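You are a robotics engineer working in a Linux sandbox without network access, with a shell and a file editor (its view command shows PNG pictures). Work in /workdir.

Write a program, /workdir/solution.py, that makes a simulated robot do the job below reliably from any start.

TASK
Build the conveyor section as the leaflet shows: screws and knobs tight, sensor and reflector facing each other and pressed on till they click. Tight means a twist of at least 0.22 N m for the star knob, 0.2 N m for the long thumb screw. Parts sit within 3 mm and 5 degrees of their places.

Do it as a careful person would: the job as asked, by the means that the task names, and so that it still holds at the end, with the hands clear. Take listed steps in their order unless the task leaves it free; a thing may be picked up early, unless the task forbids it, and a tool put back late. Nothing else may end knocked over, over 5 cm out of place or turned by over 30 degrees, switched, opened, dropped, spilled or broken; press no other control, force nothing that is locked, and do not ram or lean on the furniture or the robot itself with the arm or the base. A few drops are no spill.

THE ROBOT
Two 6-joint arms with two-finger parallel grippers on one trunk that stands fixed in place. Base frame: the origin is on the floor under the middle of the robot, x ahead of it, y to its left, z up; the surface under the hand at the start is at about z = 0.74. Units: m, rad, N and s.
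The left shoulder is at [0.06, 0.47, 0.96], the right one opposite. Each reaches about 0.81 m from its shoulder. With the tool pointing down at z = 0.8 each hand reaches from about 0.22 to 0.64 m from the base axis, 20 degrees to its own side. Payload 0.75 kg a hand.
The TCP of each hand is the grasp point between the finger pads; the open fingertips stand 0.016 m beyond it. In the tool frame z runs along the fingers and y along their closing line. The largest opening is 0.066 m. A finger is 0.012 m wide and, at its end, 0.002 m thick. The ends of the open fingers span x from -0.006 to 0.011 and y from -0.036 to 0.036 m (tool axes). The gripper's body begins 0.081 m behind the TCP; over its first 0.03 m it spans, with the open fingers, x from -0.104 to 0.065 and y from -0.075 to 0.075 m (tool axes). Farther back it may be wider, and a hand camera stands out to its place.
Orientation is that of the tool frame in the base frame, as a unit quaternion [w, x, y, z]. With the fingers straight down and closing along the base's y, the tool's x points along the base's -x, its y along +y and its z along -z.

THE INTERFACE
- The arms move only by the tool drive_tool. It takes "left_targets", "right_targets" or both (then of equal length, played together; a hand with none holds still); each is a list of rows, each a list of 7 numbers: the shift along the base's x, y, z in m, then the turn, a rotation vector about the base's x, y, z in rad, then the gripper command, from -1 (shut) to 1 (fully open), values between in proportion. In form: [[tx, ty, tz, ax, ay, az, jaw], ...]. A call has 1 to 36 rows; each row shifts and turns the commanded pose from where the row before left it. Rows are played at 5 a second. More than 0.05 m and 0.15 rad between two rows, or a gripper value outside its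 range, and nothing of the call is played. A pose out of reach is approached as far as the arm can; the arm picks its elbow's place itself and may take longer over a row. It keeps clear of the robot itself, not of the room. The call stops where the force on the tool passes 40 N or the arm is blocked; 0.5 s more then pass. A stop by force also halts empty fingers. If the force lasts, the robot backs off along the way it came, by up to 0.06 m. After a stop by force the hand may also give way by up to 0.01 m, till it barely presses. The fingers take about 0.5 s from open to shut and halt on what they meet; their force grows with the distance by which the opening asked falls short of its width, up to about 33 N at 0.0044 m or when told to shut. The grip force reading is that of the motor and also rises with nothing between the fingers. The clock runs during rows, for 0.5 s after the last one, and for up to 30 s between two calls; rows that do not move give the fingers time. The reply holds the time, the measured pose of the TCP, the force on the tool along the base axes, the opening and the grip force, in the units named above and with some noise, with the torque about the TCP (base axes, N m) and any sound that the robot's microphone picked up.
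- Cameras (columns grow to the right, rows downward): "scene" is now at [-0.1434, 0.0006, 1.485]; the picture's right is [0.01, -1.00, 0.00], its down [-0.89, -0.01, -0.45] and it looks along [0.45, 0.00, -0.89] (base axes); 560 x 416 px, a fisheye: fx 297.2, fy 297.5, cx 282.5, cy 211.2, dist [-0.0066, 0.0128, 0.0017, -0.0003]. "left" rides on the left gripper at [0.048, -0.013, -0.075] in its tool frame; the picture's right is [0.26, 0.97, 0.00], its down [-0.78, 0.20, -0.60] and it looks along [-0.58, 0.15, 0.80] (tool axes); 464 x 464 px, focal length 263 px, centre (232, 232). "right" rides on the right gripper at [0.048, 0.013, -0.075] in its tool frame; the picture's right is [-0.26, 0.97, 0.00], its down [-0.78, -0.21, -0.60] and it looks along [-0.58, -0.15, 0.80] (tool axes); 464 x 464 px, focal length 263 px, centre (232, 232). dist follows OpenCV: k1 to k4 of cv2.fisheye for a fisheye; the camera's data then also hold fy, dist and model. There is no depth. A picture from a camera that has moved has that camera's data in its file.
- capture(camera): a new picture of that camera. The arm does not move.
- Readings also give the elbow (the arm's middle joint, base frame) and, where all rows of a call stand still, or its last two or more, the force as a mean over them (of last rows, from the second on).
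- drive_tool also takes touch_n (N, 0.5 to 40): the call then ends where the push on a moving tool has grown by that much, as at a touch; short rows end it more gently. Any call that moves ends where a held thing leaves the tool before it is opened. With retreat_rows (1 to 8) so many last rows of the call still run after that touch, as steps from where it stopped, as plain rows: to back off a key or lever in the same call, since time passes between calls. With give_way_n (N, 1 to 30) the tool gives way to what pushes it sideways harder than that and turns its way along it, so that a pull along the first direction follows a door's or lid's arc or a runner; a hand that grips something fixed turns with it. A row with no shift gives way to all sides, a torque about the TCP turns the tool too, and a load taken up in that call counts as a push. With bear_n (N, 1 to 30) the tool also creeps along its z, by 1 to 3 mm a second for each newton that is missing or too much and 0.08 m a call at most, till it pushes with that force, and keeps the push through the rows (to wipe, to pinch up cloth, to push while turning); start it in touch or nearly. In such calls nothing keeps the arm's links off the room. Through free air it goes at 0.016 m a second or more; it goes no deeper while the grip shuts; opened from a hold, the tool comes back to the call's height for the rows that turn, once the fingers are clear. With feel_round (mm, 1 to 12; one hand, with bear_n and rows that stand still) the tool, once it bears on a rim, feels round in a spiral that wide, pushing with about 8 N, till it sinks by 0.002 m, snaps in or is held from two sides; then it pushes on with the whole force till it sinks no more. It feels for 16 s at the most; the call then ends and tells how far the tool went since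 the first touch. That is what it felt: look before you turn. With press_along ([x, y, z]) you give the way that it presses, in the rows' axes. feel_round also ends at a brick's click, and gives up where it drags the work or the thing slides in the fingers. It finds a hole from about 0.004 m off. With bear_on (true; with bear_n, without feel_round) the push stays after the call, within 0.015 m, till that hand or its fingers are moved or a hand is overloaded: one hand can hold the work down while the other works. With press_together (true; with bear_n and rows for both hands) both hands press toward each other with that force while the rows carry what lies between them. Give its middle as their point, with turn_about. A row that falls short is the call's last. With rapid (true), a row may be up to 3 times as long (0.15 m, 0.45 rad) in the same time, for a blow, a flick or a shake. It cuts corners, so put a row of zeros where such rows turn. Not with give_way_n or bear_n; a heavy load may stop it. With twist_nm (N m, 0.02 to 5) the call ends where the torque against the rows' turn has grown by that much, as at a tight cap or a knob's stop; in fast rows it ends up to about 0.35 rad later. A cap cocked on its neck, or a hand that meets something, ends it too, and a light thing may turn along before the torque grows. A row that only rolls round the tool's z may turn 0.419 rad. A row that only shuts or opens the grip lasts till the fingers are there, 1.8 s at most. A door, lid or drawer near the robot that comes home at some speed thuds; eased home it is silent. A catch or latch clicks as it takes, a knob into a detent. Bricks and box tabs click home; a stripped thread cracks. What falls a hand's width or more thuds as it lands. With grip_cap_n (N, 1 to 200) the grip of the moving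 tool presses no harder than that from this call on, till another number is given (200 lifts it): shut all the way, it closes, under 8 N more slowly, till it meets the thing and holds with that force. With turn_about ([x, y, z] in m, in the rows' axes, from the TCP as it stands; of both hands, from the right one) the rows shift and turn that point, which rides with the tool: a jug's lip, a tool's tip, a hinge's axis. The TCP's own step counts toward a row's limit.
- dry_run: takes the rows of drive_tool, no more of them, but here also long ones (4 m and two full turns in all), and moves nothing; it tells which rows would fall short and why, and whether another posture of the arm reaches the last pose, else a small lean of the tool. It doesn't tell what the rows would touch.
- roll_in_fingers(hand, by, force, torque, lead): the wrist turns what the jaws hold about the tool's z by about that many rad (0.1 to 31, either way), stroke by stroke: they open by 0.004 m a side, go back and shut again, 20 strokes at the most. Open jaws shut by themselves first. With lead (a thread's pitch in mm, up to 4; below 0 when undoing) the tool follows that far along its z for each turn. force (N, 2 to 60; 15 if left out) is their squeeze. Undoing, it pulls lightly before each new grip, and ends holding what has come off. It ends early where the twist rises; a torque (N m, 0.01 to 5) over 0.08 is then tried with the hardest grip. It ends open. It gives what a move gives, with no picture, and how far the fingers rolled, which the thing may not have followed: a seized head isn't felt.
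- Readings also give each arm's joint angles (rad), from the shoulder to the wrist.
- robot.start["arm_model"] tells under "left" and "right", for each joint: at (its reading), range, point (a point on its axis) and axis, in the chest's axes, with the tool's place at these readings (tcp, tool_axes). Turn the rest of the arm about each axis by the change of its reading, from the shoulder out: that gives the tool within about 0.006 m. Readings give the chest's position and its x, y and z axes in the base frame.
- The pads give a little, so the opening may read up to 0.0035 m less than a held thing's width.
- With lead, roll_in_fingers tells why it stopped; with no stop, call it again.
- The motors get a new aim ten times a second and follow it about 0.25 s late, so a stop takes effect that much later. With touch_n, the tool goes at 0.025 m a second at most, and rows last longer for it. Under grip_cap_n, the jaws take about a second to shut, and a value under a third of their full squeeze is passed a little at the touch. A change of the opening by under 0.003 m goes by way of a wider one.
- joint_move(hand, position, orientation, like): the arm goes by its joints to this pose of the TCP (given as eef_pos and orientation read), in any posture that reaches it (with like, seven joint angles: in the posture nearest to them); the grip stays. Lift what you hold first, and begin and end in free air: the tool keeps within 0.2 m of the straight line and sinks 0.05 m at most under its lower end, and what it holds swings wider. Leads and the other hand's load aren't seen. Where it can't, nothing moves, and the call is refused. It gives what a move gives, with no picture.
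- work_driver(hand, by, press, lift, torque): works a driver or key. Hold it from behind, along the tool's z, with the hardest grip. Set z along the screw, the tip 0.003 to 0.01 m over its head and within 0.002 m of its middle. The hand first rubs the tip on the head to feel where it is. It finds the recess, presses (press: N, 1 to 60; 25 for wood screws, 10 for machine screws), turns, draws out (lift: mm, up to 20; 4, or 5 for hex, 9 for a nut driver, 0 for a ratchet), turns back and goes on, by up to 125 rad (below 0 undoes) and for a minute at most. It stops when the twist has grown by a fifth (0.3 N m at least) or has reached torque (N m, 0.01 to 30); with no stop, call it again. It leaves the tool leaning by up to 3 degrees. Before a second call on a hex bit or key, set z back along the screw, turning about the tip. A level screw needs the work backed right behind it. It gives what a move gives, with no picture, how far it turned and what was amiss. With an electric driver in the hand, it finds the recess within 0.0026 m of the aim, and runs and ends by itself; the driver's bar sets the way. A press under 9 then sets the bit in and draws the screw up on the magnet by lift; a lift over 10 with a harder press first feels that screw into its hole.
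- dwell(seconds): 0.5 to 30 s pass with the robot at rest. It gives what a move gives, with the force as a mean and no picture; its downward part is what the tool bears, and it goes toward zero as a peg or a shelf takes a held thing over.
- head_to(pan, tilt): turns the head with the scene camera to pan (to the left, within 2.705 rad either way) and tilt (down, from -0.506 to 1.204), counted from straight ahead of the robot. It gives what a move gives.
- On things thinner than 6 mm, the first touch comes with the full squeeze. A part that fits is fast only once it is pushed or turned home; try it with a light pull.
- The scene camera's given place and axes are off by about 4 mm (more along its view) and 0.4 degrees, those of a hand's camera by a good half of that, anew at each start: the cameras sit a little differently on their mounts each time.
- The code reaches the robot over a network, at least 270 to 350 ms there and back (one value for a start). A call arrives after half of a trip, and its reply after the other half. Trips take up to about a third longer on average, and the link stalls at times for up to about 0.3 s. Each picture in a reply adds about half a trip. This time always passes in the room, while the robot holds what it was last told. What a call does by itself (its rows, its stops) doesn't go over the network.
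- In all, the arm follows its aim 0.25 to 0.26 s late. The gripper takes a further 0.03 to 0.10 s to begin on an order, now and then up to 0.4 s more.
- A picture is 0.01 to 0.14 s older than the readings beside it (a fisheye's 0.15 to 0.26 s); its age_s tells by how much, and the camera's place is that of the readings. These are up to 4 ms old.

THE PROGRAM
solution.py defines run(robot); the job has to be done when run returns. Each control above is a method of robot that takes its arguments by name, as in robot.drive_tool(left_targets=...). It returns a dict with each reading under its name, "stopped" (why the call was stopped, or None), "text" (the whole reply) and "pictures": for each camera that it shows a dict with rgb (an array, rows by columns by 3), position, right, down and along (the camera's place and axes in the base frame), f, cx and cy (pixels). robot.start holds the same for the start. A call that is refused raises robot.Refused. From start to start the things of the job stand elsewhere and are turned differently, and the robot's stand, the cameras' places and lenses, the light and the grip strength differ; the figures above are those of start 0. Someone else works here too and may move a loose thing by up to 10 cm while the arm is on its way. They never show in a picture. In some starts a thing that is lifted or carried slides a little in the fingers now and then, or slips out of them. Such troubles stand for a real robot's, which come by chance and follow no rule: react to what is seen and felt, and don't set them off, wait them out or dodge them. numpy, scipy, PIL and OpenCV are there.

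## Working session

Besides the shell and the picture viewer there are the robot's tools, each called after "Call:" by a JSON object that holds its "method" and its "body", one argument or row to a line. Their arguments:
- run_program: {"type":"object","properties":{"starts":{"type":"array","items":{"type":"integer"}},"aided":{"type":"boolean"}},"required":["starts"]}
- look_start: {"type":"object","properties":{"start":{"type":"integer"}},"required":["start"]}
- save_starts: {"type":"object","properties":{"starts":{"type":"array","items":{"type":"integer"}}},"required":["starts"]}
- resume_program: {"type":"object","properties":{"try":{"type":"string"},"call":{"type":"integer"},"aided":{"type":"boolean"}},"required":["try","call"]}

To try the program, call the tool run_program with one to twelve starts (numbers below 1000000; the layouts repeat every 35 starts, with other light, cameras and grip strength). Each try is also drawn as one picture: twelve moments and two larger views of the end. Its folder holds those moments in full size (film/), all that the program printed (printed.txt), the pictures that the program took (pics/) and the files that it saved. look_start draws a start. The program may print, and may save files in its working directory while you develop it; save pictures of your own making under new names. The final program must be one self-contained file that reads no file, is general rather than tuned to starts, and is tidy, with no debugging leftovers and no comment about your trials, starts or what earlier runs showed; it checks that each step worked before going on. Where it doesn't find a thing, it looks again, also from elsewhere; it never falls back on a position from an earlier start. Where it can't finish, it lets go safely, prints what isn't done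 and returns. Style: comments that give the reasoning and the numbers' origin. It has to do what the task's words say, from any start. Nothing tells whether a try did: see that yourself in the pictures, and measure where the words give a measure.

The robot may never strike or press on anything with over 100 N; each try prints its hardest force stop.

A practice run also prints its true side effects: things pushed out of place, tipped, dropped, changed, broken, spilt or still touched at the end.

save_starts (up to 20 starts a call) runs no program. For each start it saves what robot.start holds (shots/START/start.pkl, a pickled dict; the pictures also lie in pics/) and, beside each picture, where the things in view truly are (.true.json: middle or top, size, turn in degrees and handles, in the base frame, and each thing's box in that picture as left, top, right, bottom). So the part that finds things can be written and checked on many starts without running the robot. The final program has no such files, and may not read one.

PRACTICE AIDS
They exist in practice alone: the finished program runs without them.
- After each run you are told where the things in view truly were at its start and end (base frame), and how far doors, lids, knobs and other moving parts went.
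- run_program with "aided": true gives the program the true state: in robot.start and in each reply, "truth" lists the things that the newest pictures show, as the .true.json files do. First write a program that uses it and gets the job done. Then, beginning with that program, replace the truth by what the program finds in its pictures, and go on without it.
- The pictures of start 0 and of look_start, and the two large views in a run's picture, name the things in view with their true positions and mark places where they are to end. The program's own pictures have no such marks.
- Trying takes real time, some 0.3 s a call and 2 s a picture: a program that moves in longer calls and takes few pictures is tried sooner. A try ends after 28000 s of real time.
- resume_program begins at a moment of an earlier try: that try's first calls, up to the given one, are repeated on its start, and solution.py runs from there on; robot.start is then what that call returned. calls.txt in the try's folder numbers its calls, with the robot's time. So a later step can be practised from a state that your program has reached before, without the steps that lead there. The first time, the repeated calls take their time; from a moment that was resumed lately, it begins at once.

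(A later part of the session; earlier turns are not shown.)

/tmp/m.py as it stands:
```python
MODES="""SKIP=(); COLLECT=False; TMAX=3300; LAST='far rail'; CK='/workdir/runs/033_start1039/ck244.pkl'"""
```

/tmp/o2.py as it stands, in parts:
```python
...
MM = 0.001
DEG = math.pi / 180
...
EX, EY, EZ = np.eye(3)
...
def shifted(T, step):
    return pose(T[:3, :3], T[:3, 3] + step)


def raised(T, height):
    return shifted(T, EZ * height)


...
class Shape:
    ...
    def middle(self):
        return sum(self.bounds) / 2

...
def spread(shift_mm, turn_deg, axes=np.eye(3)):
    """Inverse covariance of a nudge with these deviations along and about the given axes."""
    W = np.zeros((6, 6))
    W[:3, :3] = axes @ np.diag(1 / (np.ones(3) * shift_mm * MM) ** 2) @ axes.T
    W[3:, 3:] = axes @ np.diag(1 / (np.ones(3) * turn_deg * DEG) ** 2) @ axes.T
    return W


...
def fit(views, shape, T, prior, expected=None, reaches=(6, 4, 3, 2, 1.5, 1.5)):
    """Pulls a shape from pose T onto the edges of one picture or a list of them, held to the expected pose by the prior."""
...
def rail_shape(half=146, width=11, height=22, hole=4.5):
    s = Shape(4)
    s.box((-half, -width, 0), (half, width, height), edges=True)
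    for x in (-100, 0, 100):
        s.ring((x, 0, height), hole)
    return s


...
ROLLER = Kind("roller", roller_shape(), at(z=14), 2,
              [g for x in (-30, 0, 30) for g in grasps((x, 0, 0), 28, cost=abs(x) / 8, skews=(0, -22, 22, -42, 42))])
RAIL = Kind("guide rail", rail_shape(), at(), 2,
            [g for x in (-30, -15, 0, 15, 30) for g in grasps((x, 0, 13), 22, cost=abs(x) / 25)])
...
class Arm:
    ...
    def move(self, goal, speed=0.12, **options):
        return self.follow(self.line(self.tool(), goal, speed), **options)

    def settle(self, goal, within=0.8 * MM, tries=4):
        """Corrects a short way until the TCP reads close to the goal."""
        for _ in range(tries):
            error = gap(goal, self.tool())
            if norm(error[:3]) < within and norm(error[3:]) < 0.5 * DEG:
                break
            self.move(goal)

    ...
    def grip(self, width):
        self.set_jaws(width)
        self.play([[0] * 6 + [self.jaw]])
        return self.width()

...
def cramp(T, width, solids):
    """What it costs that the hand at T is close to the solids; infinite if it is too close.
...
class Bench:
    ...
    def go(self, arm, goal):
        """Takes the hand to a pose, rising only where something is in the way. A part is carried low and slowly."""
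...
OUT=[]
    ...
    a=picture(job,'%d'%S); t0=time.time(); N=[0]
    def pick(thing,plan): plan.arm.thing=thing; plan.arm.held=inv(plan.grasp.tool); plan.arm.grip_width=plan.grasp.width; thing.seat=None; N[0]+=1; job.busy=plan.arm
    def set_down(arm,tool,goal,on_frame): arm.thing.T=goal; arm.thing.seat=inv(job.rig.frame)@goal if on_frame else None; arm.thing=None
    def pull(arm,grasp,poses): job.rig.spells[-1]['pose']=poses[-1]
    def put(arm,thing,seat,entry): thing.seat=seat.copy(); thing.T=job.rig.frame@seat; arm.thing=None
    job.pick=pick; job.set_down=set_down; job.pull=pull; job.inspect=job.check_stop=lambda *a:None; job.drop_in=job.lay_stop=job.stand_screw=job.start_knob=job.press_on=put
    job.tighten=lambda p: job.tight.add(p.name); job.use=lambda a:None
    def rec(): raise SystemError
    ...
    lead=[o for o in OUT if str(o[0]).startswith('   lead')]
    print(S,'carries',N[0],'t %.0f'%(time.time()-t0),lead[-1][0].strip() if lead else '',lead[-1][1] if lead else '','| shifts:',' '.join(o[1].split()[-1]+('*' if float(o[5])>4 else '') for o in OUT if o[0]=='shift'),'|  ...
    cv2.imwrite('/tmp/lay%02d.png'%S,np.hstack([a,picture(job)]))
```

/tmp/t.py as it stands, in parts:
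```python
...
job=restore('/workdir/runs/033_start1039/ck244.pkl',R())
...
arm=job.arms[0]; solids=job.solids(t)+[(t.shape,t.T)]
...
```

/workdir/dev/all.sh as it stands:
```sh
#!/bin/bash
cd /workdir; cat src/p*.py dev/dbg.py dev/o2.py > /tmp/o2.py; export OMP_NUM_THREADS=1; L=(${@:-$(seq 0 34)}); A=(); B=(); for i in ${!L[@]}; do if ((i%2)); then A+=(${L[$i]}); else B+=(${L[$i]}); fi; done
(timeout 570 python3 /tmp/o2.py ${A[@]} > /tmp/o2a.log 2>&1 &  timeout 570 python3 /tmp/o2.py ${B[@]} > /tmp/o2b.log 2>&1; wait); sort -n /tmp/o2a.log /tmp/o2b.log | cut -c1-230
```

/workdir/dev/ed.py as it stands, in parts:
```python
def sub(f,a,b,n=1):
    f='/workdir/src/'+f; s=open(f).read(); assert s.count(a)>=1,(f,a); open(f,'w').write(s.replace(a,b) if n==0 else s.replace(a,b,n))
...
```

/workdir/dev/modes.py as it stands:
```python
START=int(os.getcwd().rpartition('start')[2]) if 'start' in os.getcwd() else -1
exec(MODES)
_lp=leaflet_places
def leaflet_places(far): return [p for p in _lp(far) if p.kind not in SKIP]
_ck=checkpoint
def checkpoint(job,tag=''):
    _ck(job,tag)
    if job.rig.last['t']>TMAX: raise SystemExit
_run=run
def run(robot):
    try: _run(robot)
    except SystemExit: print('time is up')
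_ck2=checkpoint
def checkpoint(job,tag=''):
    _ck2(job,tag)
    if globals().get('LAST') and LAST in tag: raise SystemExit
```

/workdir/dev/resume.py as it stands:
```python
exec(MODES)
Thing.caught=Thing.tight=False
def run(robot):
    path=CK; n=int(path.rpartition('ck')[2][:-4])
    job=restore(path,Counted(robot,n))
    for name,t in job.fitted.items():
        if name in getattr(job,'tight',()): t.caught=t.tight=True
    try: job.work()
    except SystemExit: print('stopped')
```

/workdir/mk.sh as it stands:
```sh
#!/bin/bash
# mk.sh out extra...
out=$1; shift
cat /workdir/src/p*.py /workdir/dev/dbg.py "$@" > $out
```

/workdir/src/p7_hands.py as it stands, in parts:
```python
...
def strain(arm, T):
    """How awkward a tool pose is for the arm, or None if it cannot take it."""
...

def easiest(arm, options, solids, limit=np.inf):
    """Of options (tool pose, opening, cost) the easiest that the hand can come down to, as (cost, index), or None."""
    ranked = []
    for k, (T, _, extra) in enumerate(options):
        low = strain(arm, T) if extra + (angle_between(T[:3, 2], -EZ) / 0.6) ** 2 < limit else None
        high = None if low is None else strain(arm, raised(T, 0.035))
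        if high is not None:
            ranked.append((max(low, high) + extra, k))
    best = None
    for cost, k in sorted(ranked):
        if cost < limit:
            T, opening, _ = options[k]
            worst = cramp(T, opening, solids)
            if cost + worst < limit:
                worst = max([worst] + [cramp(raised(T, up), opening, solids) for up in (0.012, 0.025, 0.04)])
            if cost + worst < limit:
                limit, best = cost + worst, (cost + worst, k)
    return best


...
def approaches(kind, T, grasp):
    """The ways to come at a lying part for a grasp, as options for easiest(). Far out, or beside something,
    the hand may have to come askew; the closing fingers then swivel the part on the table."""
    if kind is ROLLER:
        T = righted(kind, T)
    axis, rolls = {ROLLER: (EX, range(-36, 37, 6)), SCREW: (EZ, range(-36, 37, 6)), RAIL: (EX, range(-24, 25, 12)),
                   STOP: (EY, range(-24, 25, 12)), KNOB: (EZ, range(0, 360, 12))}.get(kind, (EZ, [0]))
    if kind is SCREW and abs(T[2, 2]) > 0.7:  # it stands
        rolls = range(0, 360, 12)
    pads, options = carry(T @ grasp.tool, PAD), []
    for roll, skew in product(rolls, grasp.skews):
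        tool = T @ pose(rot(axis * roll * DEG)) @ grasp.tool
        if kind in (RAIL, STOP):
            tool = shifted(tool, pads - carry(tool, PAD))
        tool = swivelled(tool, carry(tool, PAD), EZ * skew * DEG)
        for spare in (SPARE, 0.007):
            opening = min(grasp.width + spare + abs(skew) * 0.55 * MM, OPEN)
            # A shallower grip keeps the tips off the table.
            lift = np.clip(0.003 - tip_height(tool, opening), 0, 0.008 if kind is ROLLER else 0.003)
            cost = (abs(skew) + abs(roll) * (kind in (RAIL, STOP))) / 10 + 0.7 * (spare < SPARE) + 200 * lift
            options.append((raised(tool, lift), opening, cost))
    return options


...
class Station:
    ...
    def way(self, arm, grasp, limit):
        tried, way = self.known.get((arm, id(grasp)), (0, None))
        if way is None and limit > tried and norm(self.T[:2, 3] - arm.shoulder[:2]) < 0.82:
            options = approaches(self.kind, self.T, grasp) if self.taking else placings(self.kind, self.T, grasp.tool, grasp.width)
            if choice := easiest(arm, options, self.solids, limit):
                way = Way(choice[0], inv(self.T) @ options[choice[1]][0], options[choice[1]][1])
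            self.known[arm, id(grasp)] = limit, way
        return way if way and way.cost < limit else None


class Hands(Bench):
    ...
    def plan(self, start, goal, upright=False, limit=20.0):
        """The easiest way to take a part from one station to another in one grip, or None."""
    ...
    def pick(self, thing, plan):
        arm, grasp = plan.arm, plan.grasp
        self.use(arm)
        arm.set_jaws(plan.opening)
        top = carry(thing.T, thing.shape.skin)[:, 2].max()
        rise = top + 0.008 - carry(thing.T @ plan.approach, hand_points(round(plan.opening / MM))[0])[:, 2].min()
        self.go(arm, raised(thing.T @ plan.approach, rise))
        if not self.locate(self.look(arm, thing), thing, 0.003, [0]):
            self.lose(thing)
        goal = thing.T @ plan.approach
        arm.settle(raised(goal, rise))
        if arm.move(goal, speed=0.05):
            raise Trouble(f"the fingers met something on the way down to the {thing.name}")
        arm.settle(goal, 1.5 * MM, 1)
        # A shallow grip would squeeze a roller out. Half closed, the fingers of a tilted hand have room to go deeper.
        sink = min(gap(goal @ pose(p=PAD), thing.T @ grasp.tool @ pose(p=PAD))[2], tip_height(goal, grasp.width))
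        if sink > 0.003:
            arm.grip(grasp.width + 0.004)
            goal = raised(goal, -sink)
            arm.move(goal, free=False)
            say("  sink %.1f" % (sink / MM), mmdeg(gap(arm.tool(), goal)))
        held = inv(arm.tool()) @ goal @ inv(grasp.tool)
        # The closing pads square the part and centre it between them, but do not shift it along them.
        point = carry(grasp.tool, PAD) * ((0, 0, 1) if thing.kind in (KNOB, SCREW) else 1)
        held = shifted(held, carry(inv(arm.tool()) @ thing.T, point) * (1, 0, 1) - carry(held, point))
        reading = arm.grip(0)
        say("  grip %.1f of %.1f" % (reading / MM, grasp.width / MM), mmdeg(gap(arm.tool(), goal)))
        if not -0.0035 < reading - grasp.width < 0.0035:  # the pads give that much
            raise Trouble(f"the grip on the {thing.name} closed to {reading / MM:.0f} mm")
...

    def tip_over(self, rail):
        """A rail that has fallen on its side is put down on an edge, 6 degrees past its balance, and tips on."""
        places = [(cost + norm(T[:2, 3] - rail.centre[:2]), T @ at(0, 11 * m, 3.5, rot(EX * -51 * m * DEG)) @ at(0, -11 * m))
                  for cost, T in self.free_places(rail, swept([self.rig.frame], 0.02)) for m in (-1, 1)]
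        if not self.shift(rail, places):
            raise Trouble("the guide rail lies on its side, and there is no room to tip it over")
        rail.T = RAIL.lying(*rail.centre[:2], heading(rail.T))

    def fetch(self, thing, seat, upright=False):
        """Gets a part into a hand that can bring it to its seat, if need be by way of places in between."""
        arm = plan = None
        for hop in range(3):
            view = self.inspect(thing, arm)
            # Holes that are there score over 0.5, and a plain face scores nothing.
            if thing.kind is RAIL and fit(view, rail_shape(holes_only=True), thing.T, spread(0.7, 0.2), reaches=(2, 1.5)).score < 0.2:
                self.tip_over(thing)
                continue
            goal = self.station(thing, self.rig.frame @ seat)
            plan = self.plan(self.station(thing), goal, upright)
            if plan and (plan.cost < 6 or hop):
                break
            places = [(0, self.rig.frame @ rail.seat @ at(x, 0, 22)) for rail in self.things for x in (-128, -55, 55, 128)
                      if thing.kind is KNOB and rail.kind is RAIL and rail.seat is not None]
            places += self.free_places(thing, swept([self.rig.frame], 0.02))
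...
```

```bash
cd /workdir && python3 - <<'E'
exec(open('dev/ed.py').read())
sub('p7_hands.py','''def easiest(arm, options, solids, limit=np.inf):
    """Of options (tool pose, opening, cost) the easiest that the hand can come down to, as (cost, index), or None."""''','''def backed(T, height):
    """The tool drawn back by a height. If its fingers close on a slant, what lies between them stays in their middle."""
    way = EZ - T[2, 1] * T[:3, 1]
    return shifted(T, way * height / way[2])


def easiest(arm, options, solids, limit=np.inf, above=raised):
    """Of options (tool pose, opening, cost) the easiest that the hand can come down to, as (cost, index), or None."""''')
sub('p7_hands.py',"strain(arm, raised(T, 0.035))\n        if high","strain(arm, above(T, 0.035))\n        if high")
sub('p7_hands.py',"cramp(raised(T, up), opening, solids) for up","cramp(above(T, up), opening, solids) for up")
sub('p7_hands.py',"options.append((raised(tool, lift), opening, cost))","options.append((backed(tool, lift), opening, cost))")
sub('p7_hands.py',"easiest(arm, options, self.solids, limit):","easiest(arm, options, self.solids, limit, backed if self.taking else raised):")
sub('p7_hands.py',"self.go(arm, raised(thing.T @ plan.approach, rise))","self.go(arm, backed(thing.T @ plan.approach, rise))")
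sub('p7_hands.py',"arm.settle(raised(goal, rise))\n        if arm.move","arm.settle(backed(goal, rise))\n        if arm.move")
sub('p7_hands.py','''        if sink > 0.003:
            arm.grip(grasp.width + 0.004)
            goal = raised(goal, -sink)
            arm.move(goal, free=False)
''','''        if thing.kind is ROLLER and sink > 0.001:
            arm.grip(grasp.width + 0.006)
            goal = backed(goal, -sink)
            arm.move(raised(goal, -0.0025), free=False)
''')
s=open('dev/o2.py').read()
s=s.replace("job.inspect=job.check_stop=lambda *a:None;","job.inspect=job.check_stop=lambda *a:None; job.shows_holes=lambda *a:True;")
s=s.replace("job.tighten=lambda p: job.tight.add(p.name);","job.tighten=lambda p: setattr(job.fitted[p.name],'tight',True); job.catch_thread=lambda p: setattr(job.fitted[p.name],'caught',True);")
s=s.replace("    def pick(thing,plan): ","    def pick(thing,plan):\n        tilt=math.asin(abs((thing.T@plan.approach)[2,1]))/DEG\n        if tilt>13: OUT.append(('tilt','%s %.0f/%.0f'%(thing.name.split()[-1],tilt,plan.opening/MM)))\n        ")
s=s.replace("[str(o[1:]) for o in OUT if o[0]=='TROUBLE']","'| tilt:',' '.join(o[1] for o in OUT if o[0]=='tilt'),[str(o[1:]) for o in OUT if o[0]=='TROUBLE']")
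open('dev/o2.py','w').write(s)
sub('p7_hands.py','''            # Holes that are there score over 0.5, and a plain face scores nothing.
            if thing.kind is RAIL and fit(view, rail_shape(holes_only=True), thing.T, spread(0.7, 0.2), reaches=(2, 1.5)).score < 0.2:
''','''            if thing.kind is RAIL and not self.shows_holes(view, thing):
''')
sub('p7_hands.py','''    def tip_over(self, rail):''','''    @staticmethod
    def shows_holes(view, rail):
        """Holes that are there score over 0.5, and a plain face scores nothing."""
        return fit(view, rail_shape(holes_only=True), rail.T, spread(0.7, 0.2), reaches=(2, 1.5)).score > 0.2

    def tip_over(self, rail):''')
E
sed -i 's/cut -c1-230/cut -c1-260/' dev/all.sh; ./mk.sh solution.py /tmp/m.py dev/modes.py dev/resume.py; time dev/all.sh
```

```text
0 carries 21 t 33 lead 40 right | shifts: rail knob rail screw | hard: screw 3.80/-52 | tilt:  
1 carries 19 t 13 lead 54 left | shifts: rail rail screw knob | hard: screw 4.27/-58 screw 3.80/-58 | tilt:  
2 carries 21 t 16 lead 40 left | shifts: rail rail screw knob knob reflector | hard:  | tilt:  
3 carries 21 t 17 lead 40 left | shifts: rail rail screw knob knob reflector | hard: screw 4.86/-58 | tilt:  
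4 carries 20 t 14 lead 42 left | shifts: rail rail knob knob reflector | hard: screw 4.74/-52 screw 4.72/-70 | tilt: screw 18/37 
5 carries 23 t 38 lead 40 right | shifts: rail screw rail reflector screw | hard: screw 4.11/-64 screw 4.27/-58 | tilt:  
6 carries 23 t 22 lead 48 left | shifts: rail screw rail screw screw knob knob reflector | hard: screw 6.19/-58 | tilt: roller 24/40 screw 18/37 
7 carries 23 t 55 lead 48 right | shifts: rail knob rail screw screw | hard: screw 3.56/-58 screw 4.36/-64 sensor 6.49/24 | tilt: roller 18/40 
8 carries 21 t 14 lead 55 left | shifts: rail screw reflector rail knob knob | hard: stop 3.99/-6 screw 5.50/-76 screw 5.11/-52 | tilt: roller 36/40 stop 24/24 
9 carries 20 t 13 lead 48 left | shifts: rail rail knob knob reflector | hard: screw 3.69/-52 | tilt:  
10 carries 25 t 37 lead 42 right | shifts: rail sensor rail knob stop screw knob | hard: screw 3.70/-52 | tilt:  
11 carries 21 t 17 lead 45 left | shifts: rail rail screw knob knob reflector | hard: screw 3.58/-46 screw 3.61/-46 | tilt: roller 18/40 
12 carries 21 t 13 lead 40 left | shifts: rail rail knob knob* reflector sensor | hard: stop 4.54/42 | tilt: roller 18/40 
13 carries 20 t 12 lead 50 left | shifts: rail rail knob knob reflector | hard: reflector 4.74/-18 | tilt:  
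14 carries 20 t 15 lead 40 left | shifts: rail rail knob knob reflector | hard: screw 5.93/-70 sensor 4.86/18 | tilt: screw 18/37 
15 carries 19 t 12 lead 47 left | shifts: rail rail knob reflector | hard: screw 5.15/-64 screw 5.05/-58 | tilt: screw 18/37 
16 carries 23 t 36 lead 47 right | shifts: screw rail rail screw knob | hard: screw 3.51/-52 | tilt: roller 18/40 
17 carries 21 t 13 lead 46 left | shifts: rail rail roller knob knob reflector | hard: screw 3.60/-58 | tilt: roller 18/40 
18 carries 21 t 14 lead 42 left | shifts: rail rail screw knob knob reflector | hard: sensor 5.86/-24 | tilt: roller 24/40 
19 carries 21 t 13 lead 47 left | shifts: rail rail screw screw knob knob | hard: screw 3.96/-46 reflector 3.68/-18 | tilt: roller 18/40 
20 carries 24 t 33 lead 42 right | shifts: knob rail rail stop screw knob | hard: screw 5.25/-64 | tilt:  
21 carries 20 t 12 lead 49 left | shifts: rail rail knob knob reflector | hard: screw 3.69/-58 | tilt: roller 24/40 
22 carries 20 t 18 lead 43 left | shifts: rail rail screw knob knob | hard:  | tilt:  
23 carries 20 t 12 lead 41 left | shifts: rail rail knob knob reflector | hard:  | tilt: roller 24/40 
24 carries 20 t 13 lead 41 left | shifts: rail rail knob knob reflector | hard: screw 4.06/-58 screw 4.77/-52 sensor 4.60/-18 | tilt: roller 36/40 screw 18/37 
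25 carries 24 t 39 lead 41 right | shifts: rail reflector knob rail screw screw | hard:  | tilt:  
26 carries 21 t 15 lead 53 left | shifts: rail knob rail screw knob reflector | hard: screw 4.41/-58 reflector 4.15/12 | tilt:  
27 carries 20 t 11 lead 40 left | shifts: rail knob rail knob reflector | hard: sensor 3.85/12 | tilt:  
28 carries 20 t 15 lead 40 left | shifts: rail rail knob knob reflector | hard: screw 4.92/-70 screw 4.07/-58 sensor 5.00/18 | tilt:  
29 carries 20 t 9 lead 48 left | shifts: rail rail roller knob knob | hard: screw 4.26/-52 reflector 4.11/-18 | tilt:  
30 carries 20 t 14 lead 52 left | shifts: rail rail knob knob reflector | hard: screw 4.98/-64 | tilt:  
31 carries 22 t 16 lead 42 left | shifts: rail knob reflector rail screw knob sensor | hard: stop 6.00/30 | tilt:  
32 carries 20 t 12 lead 40 left | shifts: rail rail knob knob sensor | hard: stop 5.88/36 screw 5.43/-70 | tilt: roller 30/40 
33 carries 21 t 18 lead 51 left | shifts: rail rail screw knob knob reflector | hard: reflector 6.41/24 | tilt: roller 18/40 
34 carries 20 t 15 lead 53 left | shifts: rail rail screw knob knob | hard: screw 3.97/-52 reflector 6.42/24 sensor 5.21/18 | tilt:  
real	5m52.234s
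user	11m10.851s
sys	0m0.705s
```

Call:
{"method": "resume_program", "body": {
  "try": "033_start1039",
  "call": 244
}}

```text
start 1039: the program ran to its end; ended at 1195 s after 359 calls; force stops 0; side effects: none; picture: runs/037_start1039/film.png
truly, at the start (base frame, m): conveyor frame middle [0.511, 0.13, 0.785], turned -90.0 degrees; short steel roller middle [0.333, 0.451, 0.762], turned -88.0 degrees; short steel roller middle [0.383, 0.452, 0.762], turned -88.0 degrees; short steel roller middle [0.433, 0.454, 0.762], turned -88.0 degrees; short steel roller middle [0.483, 0.456, 0.762], turned -88.0 degrees; short steel roller middle [0.533, 0.457, 0.762], turned -88.0 degrees; short steel roller middle [0.747, 0.402, 0.754], turned -103.0 degrees; guide rail middle [0.317, 0.132, 0.751], turned -89.0 degrees; guide rail middle [0.378, 0.161, 0.751], turned -84.0 degrees; end stop middle [0.33, -0.092, 0.762], turned -167.0 degrees; star knob middle [0.592, -0.246, 0.752], turned 82.0 degrees; star knob middle [0.284, -0.299, 0.752], turned -66.0 degrees; long thumb screw middle [0.64, -0.182, 0.75], turned 136.0 degrees; long thumb screw middle [0.437, -0.154, 0.749], turned 135.0 degrees; light sensor middle [0.355, -0.271, 0.76], turned -59.0 degrees; reflector middle [0.348, -0.383, 0.76], turned 20.0 degrees
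truly, at the end (base frame, m): conveyor frame middle [0.371, 0.192, 0.785], turned -87.0 degrees; short steel roller middle [0.366, 0.289, 0.786], turned 3.0 degrees; short steel roller middle [0.362, 0.339, 0.786], turned 3.0 degrees; short steel roller middle [0.37, 0.239, 0.786], turned 3.0 degrees; short steel roller middle [0.371, 0.19, 0.786], turned 3.0 degrees; short steel roller middle [0.376, 0.139, 0.786], turned 3.0 degrees; short steel roller middle [0.379, 0.09, 0.786], turned -177.0 degrees; guide rail middle [0.427, 0.575, 0.751], turned 0.0 degrees; guide rail middle [0.428, 0.621, 0.751], turned 0.0 degrees; end stop middle [0.38, 0.041, 0.804], turned -87.0 degrees; star knob middle [0.592, -0.246, 0.752], turned 82.0 degrees; star knob middle [0.284, -0.299, 0.752], turned -66.0 degrees; long thumb screw middle [0.344, 0.033, 0.809], turned -35.0 degrees; long thumb screw middle [0.416, 0.037, 0.809], turned 176.0 degrees; light sensor middle [0.355, -0.271, 0.76], turned -59.0 degrees; reflector middle [0.348, -0.383, 0.76], turned 20.0 degrees
While fitting the near thumb screw: the thumb screw slipped out of the fingers.
stopped
```

```bash
cd /workdir && cat runs/037_start1039/log.txt | grep -v "slid?" | cut -c1-170
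```

```text
== checkpoint 244 fitting the roller 6 t=492
 496.4 p1 roller left score 0.65 n 146 [-0.3  0.   0.1  0.  -0.   0.2]
plan roller left 3.18 0 40
 501.7 p2 roller left score 0.76 n 106 [-0.  -0.1 -0.2 -0.1  0.  -0.1]
  sink 5.9 [ 0.3  1.2  1.7  0.  -0.4  0.2]
  grip 27.0 of 28.0 [ 1.6  0.7  0.9 -0.1 -0.6  0.2]
 515.2 p3 held roller left score 0.80 n 80 [ 0.1 -0.1 -0.1  0.  -0.   0.1]
 521.8 p4 held roller left score 0.83 n 80 [-0.2 -0.1 -0.1  0.  -0.1  0.1]
 521.8 p5 frame left score 0.71 n 64 [ 0.1  0.1  0.1 -0.1  0.1 -0. ]
  align [ -1.6   1.  -22.1   0.    0.5   0.1] lean 0
 524.9 p6 held roller left score 0.84 n 80 [-0.2 -0.1 -0.1  0.  -0.1  0.1]
 524.9 p7 frame left score 0.72 n 67 [ 0.  -0.1 -0.  -0.   0.1 -0. ]
  align [ -0.5   0.3 -18.9  -0.   -0.   -0.1] lean 0
   peck 0 [0. 0.] [ 0.4 -0.   8.1  0.1  0.1  0.1]
  down [ 0.3 -0.7  1.2 -0.1 -0.   0.1] [0.1 1.5 7.4]
 536.9 p8 frame left score 0.66 n 135 [ 0.1 -0.2  0.  -0.   0.  -0. ]
 536.9 p9 seated roller left score 0.72 n 100 [ 1.2 -0.9  1.   0.  -0.1 -0.1]
== checkpoint 273 fitting the end stop t=537
 546.7 p10 end stop right score 0.75 n 261 [ 0.4  0.7 -0.1 -0.  -0.1 -0. ]
plan end stop left 0.66 -18 24
 558.6 p11 end stop left score 0.74 n 156 [-1.6  0.   0.  -0.   0.1  0. ]
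  grip 11.6 of 12.0 [-0.9  0.  -1.4  0.1  0.1  0.2]
 569.8 p12 held end stop left score 0.62 n 128 [ 0.1  0.3 -0.4  0.2 -0.2 -0.1]
 574.7 p13 held end stop left score 0.61 n 131 [-0.3  0.  -0.4  0.1  0.1  0. ]
 574.7 p14 frame left score 0.74 n 18 [ 0. -0. -0. -0. -0.  0.]
  align [ 1.5  1.6 -7.6  0.5 -0.4 -0.4] lean 18
 577.8 p15 held end stop left score 0.63 n 128 [-0.1 -0.1 -0.2 -0.1  0.2  0.1]
 577.8 p16 frame left score 0.00 n 0 [0. 0. 0. 0. 0. 0.]
  align [ 0.5 -1.1 -5.4 -0.1 -0.2  0.2] lean 18
   peck 0 [0. 0.] [-0.1 -0.8  0.3 -0.2 -0.2  0.1]
   peck 1 [0. 0.] [ 0.1  0.9  0.3 -0.4 -0.3  0.2]
   peck 2 [0. 0.] [ 0.5 -0.5  0.3 -0.3 -0.1 -0.3]
   peck 3 [0. 0.] [ 1.1 -1.   0.3 -0.4 -0.3 -0.2]
   peck 4 [0. 0.] [ 0.3 -0.1 -0.1 -0.2 -0.3 -0.2]
 602.1 p17 frame left score 0.70 n 162 [ 0.2  0.1  0.1  0.   0.  -0.1]
 602.1 p18 seated end stop left score 0.68 n 224 [-0.1  0.1  0.  -0.5  0.1 -0.4]
  stop off 0.3
== checkpoint 306 fitting the far thumb screw t=602
 604.0 p19 frame left score 0.71 n 163 [ 0.2 -0.1  0.1  0.   0.  -0. ]
 604.0 p20 seated end stop left score 0.70 n 224 [ 0.1  0.   0.1 -0.6  0.1  0. ]
  stop off 0.3
 613.7 p21 thumb screw right score 0.54 n 156 [ 0.1 -0.2  0.2  0.4 -0.4  0.2]
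plan thumb screw right 4.48 -70 37
 616.8 p22 thumb screw right score 0.57 n 144 [-0.5  0.4 -0.4 -0.8  0.8 -0.4]
  grip 24.3 of 25.0 [ 1.8  1.6  1.1  0.3 -0.4  0. ]
 624.6 p23 held thumb screw right score 0.74 n 91 [ 0.3  0.8 -0.1 -0.1 -0.  -0.4]
 629.9 p24 held thumb screw right score 0.65 n 91 [-0.   0.2  0.6 -0.1  0.1 -0. ]
 629.9 p25 frame right score 0.66 n 300 [-0.2 -1.3 -1.  -0.2  0.2  0.2]
  align [  2.6   2.8 -10.8   0.9   0.3   0.1] lean 70
 633.0 p26 held thumb screw right score 0.66 n 91 [ 0.1  0.1  0.6 -0.1  0.  -0. ]
 633.0 p27 frame right score 0.63 n 311 [ 0.  -0.1 -0.2 -0.   0.1  0.1]
  align [ -0.8   1.2 -12.1   0.1   0.2   0. ] lean 70
   peck 0 [0. 0.] [-0.2  0.3  1.4 -0.1  0.1 -0. ]
  down [ 0.8  0.8  0.9  0.1  0.1 -0.2] [-7.5 -6.5  5.2]
== checkpoint 332 starting the far thumb screw t=645
 657.4 p28 frame left score 0.71 n 155 [-0.3 -0.1  0.1  0.  -0.  -0.1]
 657.4 p29 seated end stop left score 0.66 n 202 [-0.1 -0.2  0.1 -0.6  0.1 -0.2]
  stop off 0.5
 665.1 p30 frame left score 0.57 n 300 [ 0.   0.2 -0.2 -0.  -0.   0. ]
 665.1 p31 seated thumb screw left score 0.61 n 92 [-0.4  1.  -1.   0.5  0.3 -0. ]
   straddle [-0.   0.7  0.4] lean [0. 0. 0.] False
  drawn [0.08 0.46 0.  ] [ 0.  0.  0. -0.  0.  0.]
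   tug 0.3 8 [ -0.9  -0.9 -15.3]
== checkpoint 353 fitting the near thumb screw t=689
 694.1 p32 frame left score 0.72 n 155 [-0.1 -0.1 -0.   0.1  0.  -0.1]
 694.1 p33 seated end stop left score 0.66 n 202 [ 0.1 -0.   0.1 -0.6  0.1  0. ]
  stop off 0.5
 703.9 p34 thumb screw right score 0.64 n 155 [-0.6  0.9 -0.1  0.5 -0.4  0.7]
shift thumb screw [ 0.32 -0.03  0.74] -90 right 2.98 32
 718.4 p35 thumb screw right score 0.77 n 104 [ 1.4  0.1 -1.3  0.4 -0.4  0.2]
  grip 24.7 of 25.0 [ 0.  -0.2 -0.1 -0.3  0.   0. ]
 727.5 p36 held thumb screw right score 0.53 n 95 [-1.1  0.5  1.4  0.7 -0.4 -0.3]
TROUBLE fitting the near thumb screw the thumb screw slipped out of the fingers 
 739.9 p37 stock right score 0.00 n 0 None
   merit 2.06 thumb screw [ 0.59 -0.15] score 0.50
   merit 0.00 thumb screw [ 0.58 -0.15] score 0.41
== checkpoint 379 fitting the near thumb screw t=740
 750.9 p38 frame left score 0.72 n 156 [ 0.3  0.1  0.1 -0.   0.  -0. ]
 750.9 p39 seated end stop left score 0.67 n 202 [-0.   0.   0.1 -0.6  0.1  0. ]
  stop off 0.4
 760.6 p40 thumb screw right score 0.55 n 155 [ 0.3  0.2  0.5  1.  -0.6  0.3]
shift thumb screw [ 0.32 -0.03  0.74] -90 right 1.11 22
 774.9 p41 thumb screw right score 0.61 n 118 [ 0.2  0.3 -0.5 -0.4  0.2 -0.1]
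  grip 24.8 of 25.0 [ 1.4  0.8 -0.3  0.2 -0.6 -0. ]
 786.0 p42 held thumb screw right score 0.58 n 96 [-0.1  0.8  0.5 -0.1  0.3 -0.5]
 793.2 p43 held thumb screw right score 0.62 n 96 [ 0.4 -0.6  0.3  0.2 -0.1 -0.3]
  set down [ 1.2  1.1  0.4  0.3 -0.3  0.3]
 813.8 p44 thumb screw left score 0.49 n 158 [-1.3 -0.7 -0.5 -0.5  0.  -0.2]
plan thumb screw right 3.45 -52 37
 825.5 p45 thumb screw right score 0.66 n 149 [ 0.6  0.3 -0.5  0.6 -0.  -0.1]
  grip 24.4 of 25.0 [-0.7 -0.5  0.3  0.1  0.1  0.3]
 836.5 p46 held thumb screw right score 0.73 n 117 [ 1.   0.8 -0.1 -0.2  0.5 -1. ]
 842.4 p47 held thumb screw right score 0.64 n 117 [-0.2  0.8 -0.9  0.9 -0.1 -0.5]
 842.4 p48 frame right score 0.73 n 184 [-0.7 -0.2 -0.1  0.  -0.1  0. ]
  align [  1.8   0.2 -14.3   0.   -0.6   0.1] lean 52
 845.4 p49 held thumb screw right score 0.65 n 117 [-0.2  0.7 -0.9  0.8 -0.  -0.5]
 845.4 p50 frame right score 0.69 n 176 [-0.4 -0.2 -0.   0.  -0.2 -0. ]
  align [  0.6   1.1 -11.5   0.1  -0.3   0.3] lean 52
   peck 0 [0. 0.] [ 0.1  0.4  3.7 -0.1 -0.1  0.2]
  down [ 1.1  0.5 -0.5  0.1 -0.1 -0. ] [-2.6 -6.5  3. ]
== checkpoint 436 starting the near thumb screw t=857
 868.1 p51 frame left score 0.72 n 155 [-0.1 -0.1  0.1  0.  -0.  -0.1]
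 868.1 p52 seated end stop left score 0.64 n 178 [-0.3 -0.6 -0.1 -0.6  0.1  0.6]
  stop off 0.8
 875.7 p53 frame left score 0.58 n 373 [-0.2  0.  -0.1  0.  -0.   0.1]
 875.7 p54 seated thumb screw left score 0.58 n 94 [-0.   1.3 -0.8  0.4  0.1  0. ]
   straddle [ 0.8 -0.5 -0.9] lean [0. 0. 0.] False
  drawn [0.33 0.78 0.  ] [ 0.1 -0.   0.   0.  -0.  -0. ]
   tug 0.1 8 [  3.8  -4.8 -15.4]
== checkpoint 458 tightening the far thumb screw t=900
 911.6 p55 frame left score 0.56 n 310 [-0.2  0.3 -0.2 -0.  -0.1 -0. ]
 911.6 p56 seated thumb screw left score 0.60 n 89 [-0.4  0.3 -0.5  0.4  0.3  0. ]
   straddle [0.1 0.9 0.4] lean [0. 0. 0.] False
 923.3 stroke 0 w 24.5 turned 5.70 0.01 [-0.6 -0.4 -0.9] [ 1.9 -2.   7.3] None 
   straddle [ 0.2 -0.2 -1. ] lean [0. 0. 0.] True
 936.3 stroke 1 w 25.0 turned 5.69 0.03 [-0.2 -0.4 -1.2] [-6.3  6.9  2.9] None 
   straddle [-0.4 -0.2  0.4] lean [0. 0. 0.] True
 950.8 stroke 2 w 24.8 turned 5.69 -0.04 [-0.5 -0.6 -1.6] [-2.1  3.7  2.9] None 
   straddle [ 0.2 -0.3 -0.2] lean [0. 0. 0.] True
 971.6 stroke 3 w 25.0 turned 4.25 0.01 [ 0.1  0.5 -1.1] [ 3.3 -5.1  7.3] None 
   straddle [-0.3 -0.3 -0.2] lean [0. 0. 0.] True
 991.9 stroke 4 w 25.0 turned 4.24 0.02 [-0.1 -0.7 -0.9] [ 0.3 -1.8  4. ] None 
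   straddle [-0.7 -0.7  1. ] lean [0. 0. 0.] True
1008.7 stroke 5 w 24.7 turned 4.25 0.00 [ 0.3 -0.2 -1. ] [ 0.  -0.4  5.9] None 
   straddle [-0.3 -0.4  0.7] lean [0. 0. 0.] True
1022.6 stroke 6 w 24.5 turned 2.37 -0.19 [ 0.5 -0.4 -0.6] [ 2.4 -1.5  0.7] stopped in row 21 (left hand): the torqu 
     bear 0.007 0.34 [-0.  -0.1]
  tight, left 0.0
== checkpoint 517 tightening the near thumb screw t=1030
1035.2 p57 frame left score 0.56 n 379 [ 0.1 -0.3 -0.1  0.  -0.   0.1]
1035.2 p58 seated thumb screw left score 0.57 n 92 [-0.4  0.4 -0.7  0.4  0.1  0. ]
   straddle [0.4 0.4 0.3] lean [0. 0. 0.] False
1045.8 stroke 0 w 25.0 turned 5.68 -0.01 [ 0.  -0.3 -1.3] [-0.8  0.3  4.5] None 
   straddle [-0.  -0.8  1. ] lean [0. 0. 0.] True
1061.2 stroke 1 w 25.0 turned 5.69 -0.01 [ 0.1  0.5 -1.3] [-4.   6.2  2.3] None 
   straddle [-0.7  1.8 -1.8] lean [0. 0. 0.] True
1075.4 stroke 2 w 24.9 turned 5.69 -0.02 [-0.5 -1.3 -1.5] [-0.9  0.6  4.1] None 
   straddle [ 0.4 -0.9  0.1] lean [0. 0. 0.] True
1093.0 stroke 3 w 24.8 turned 4.24 0.03 [ 0.3  0.6 -0.9] [-3.   2.7  5.3] None 
   straddle [-0.6  0.5 -0.5] lean [0. 0. 0.] True
1113.1 stroke 4 w 24.5 turned 4.25 0.05 [-1.1 -4.  -1.1] [ 2.6 -6.8  5.7] None 
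1132.3 p59 frame left score 0.60 n 353 [ 0.1  0.4 -0.1 -0.  -0.1 -0. ]
1132.3 p60 seated thumb screw left score 0.60 n 94 [-0.1  0.4 -0.7  0.4  0.1  0. ]
   straddle [-0.  -0.2  1.1] lean [0. 0. 0.] False
1148.6 stroke 5 w 24.5 turned 4.25 -0.01 [ 0.5  0.9 -0.9] [-0.5  1.8  5.9] None 
   straddle [-0.3  0.2 -1.8] lean [0. 0. 0.] True
1166.7 stroke 6 w 24.5 turned 2.66 -0.27 [ 0.9 -2.  -0.8] [ 2.4 -3.6  2.7] stopped in row 23 (left hand): the torqu 
     bear 0.016 0.19 [-0.1  0.1]
     bear 0.049 0.26 [-0.3  0.3]
     bear 0.082 0.28 [-0.5  0.5]
     bear 0.117 0.27 [-0.3  0.4]
     bear 0.159 0.28 [-0.6  0.5]
     bear 0.192 0.24 [-0.4  0.3]
     bear 0.225 0.27 [-0.7  0.5]
     bear 0.265 0.16 [-0.5  0.2]
     bear 0.297 0.21 [-0.5  0.2]
     bear 0.332 0.21 [-0.7  0.5]
     bear 0.374 0.12 [-0.5  0.1]
     bear 0.402 0.10 [-0.2 -0.1]
     bear 0.440 0.12 [-0.3  0.3]
     bear 0.476 0.07 [-0.3 -0.1]
     bear 0.515 0.05 [-0.4  0.3]
     bear 0.547 0.03 [-0.2 -0. ]
     bear 0.581 0.17 [-0.4  0.3]
     bear 0.602 0.23 [-0.3  0.3]
     bear 0.644 0.26 [-0.4  0.1]
     bear 0.669 0.32 [-0.3 -0.1]
  tight, left 0.0
== checkpoint 603 fitting the far rail t=1195
```

```bash
cd /workdir && cp -r src old/src_ctx13a && cat > /tmp/m.py <<'E'
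MODES="""SKIP=(); COLLECT=False; TMAX=3600"""
E
./mk.sh solution.py /tmp/m.py dev/modes.py; python3 -c "import ast;ast.parse(open('solution.py').read())"; ls runs | grep -E "10(4[4-9]|5[0-9])"
```

```text
(no output)
```

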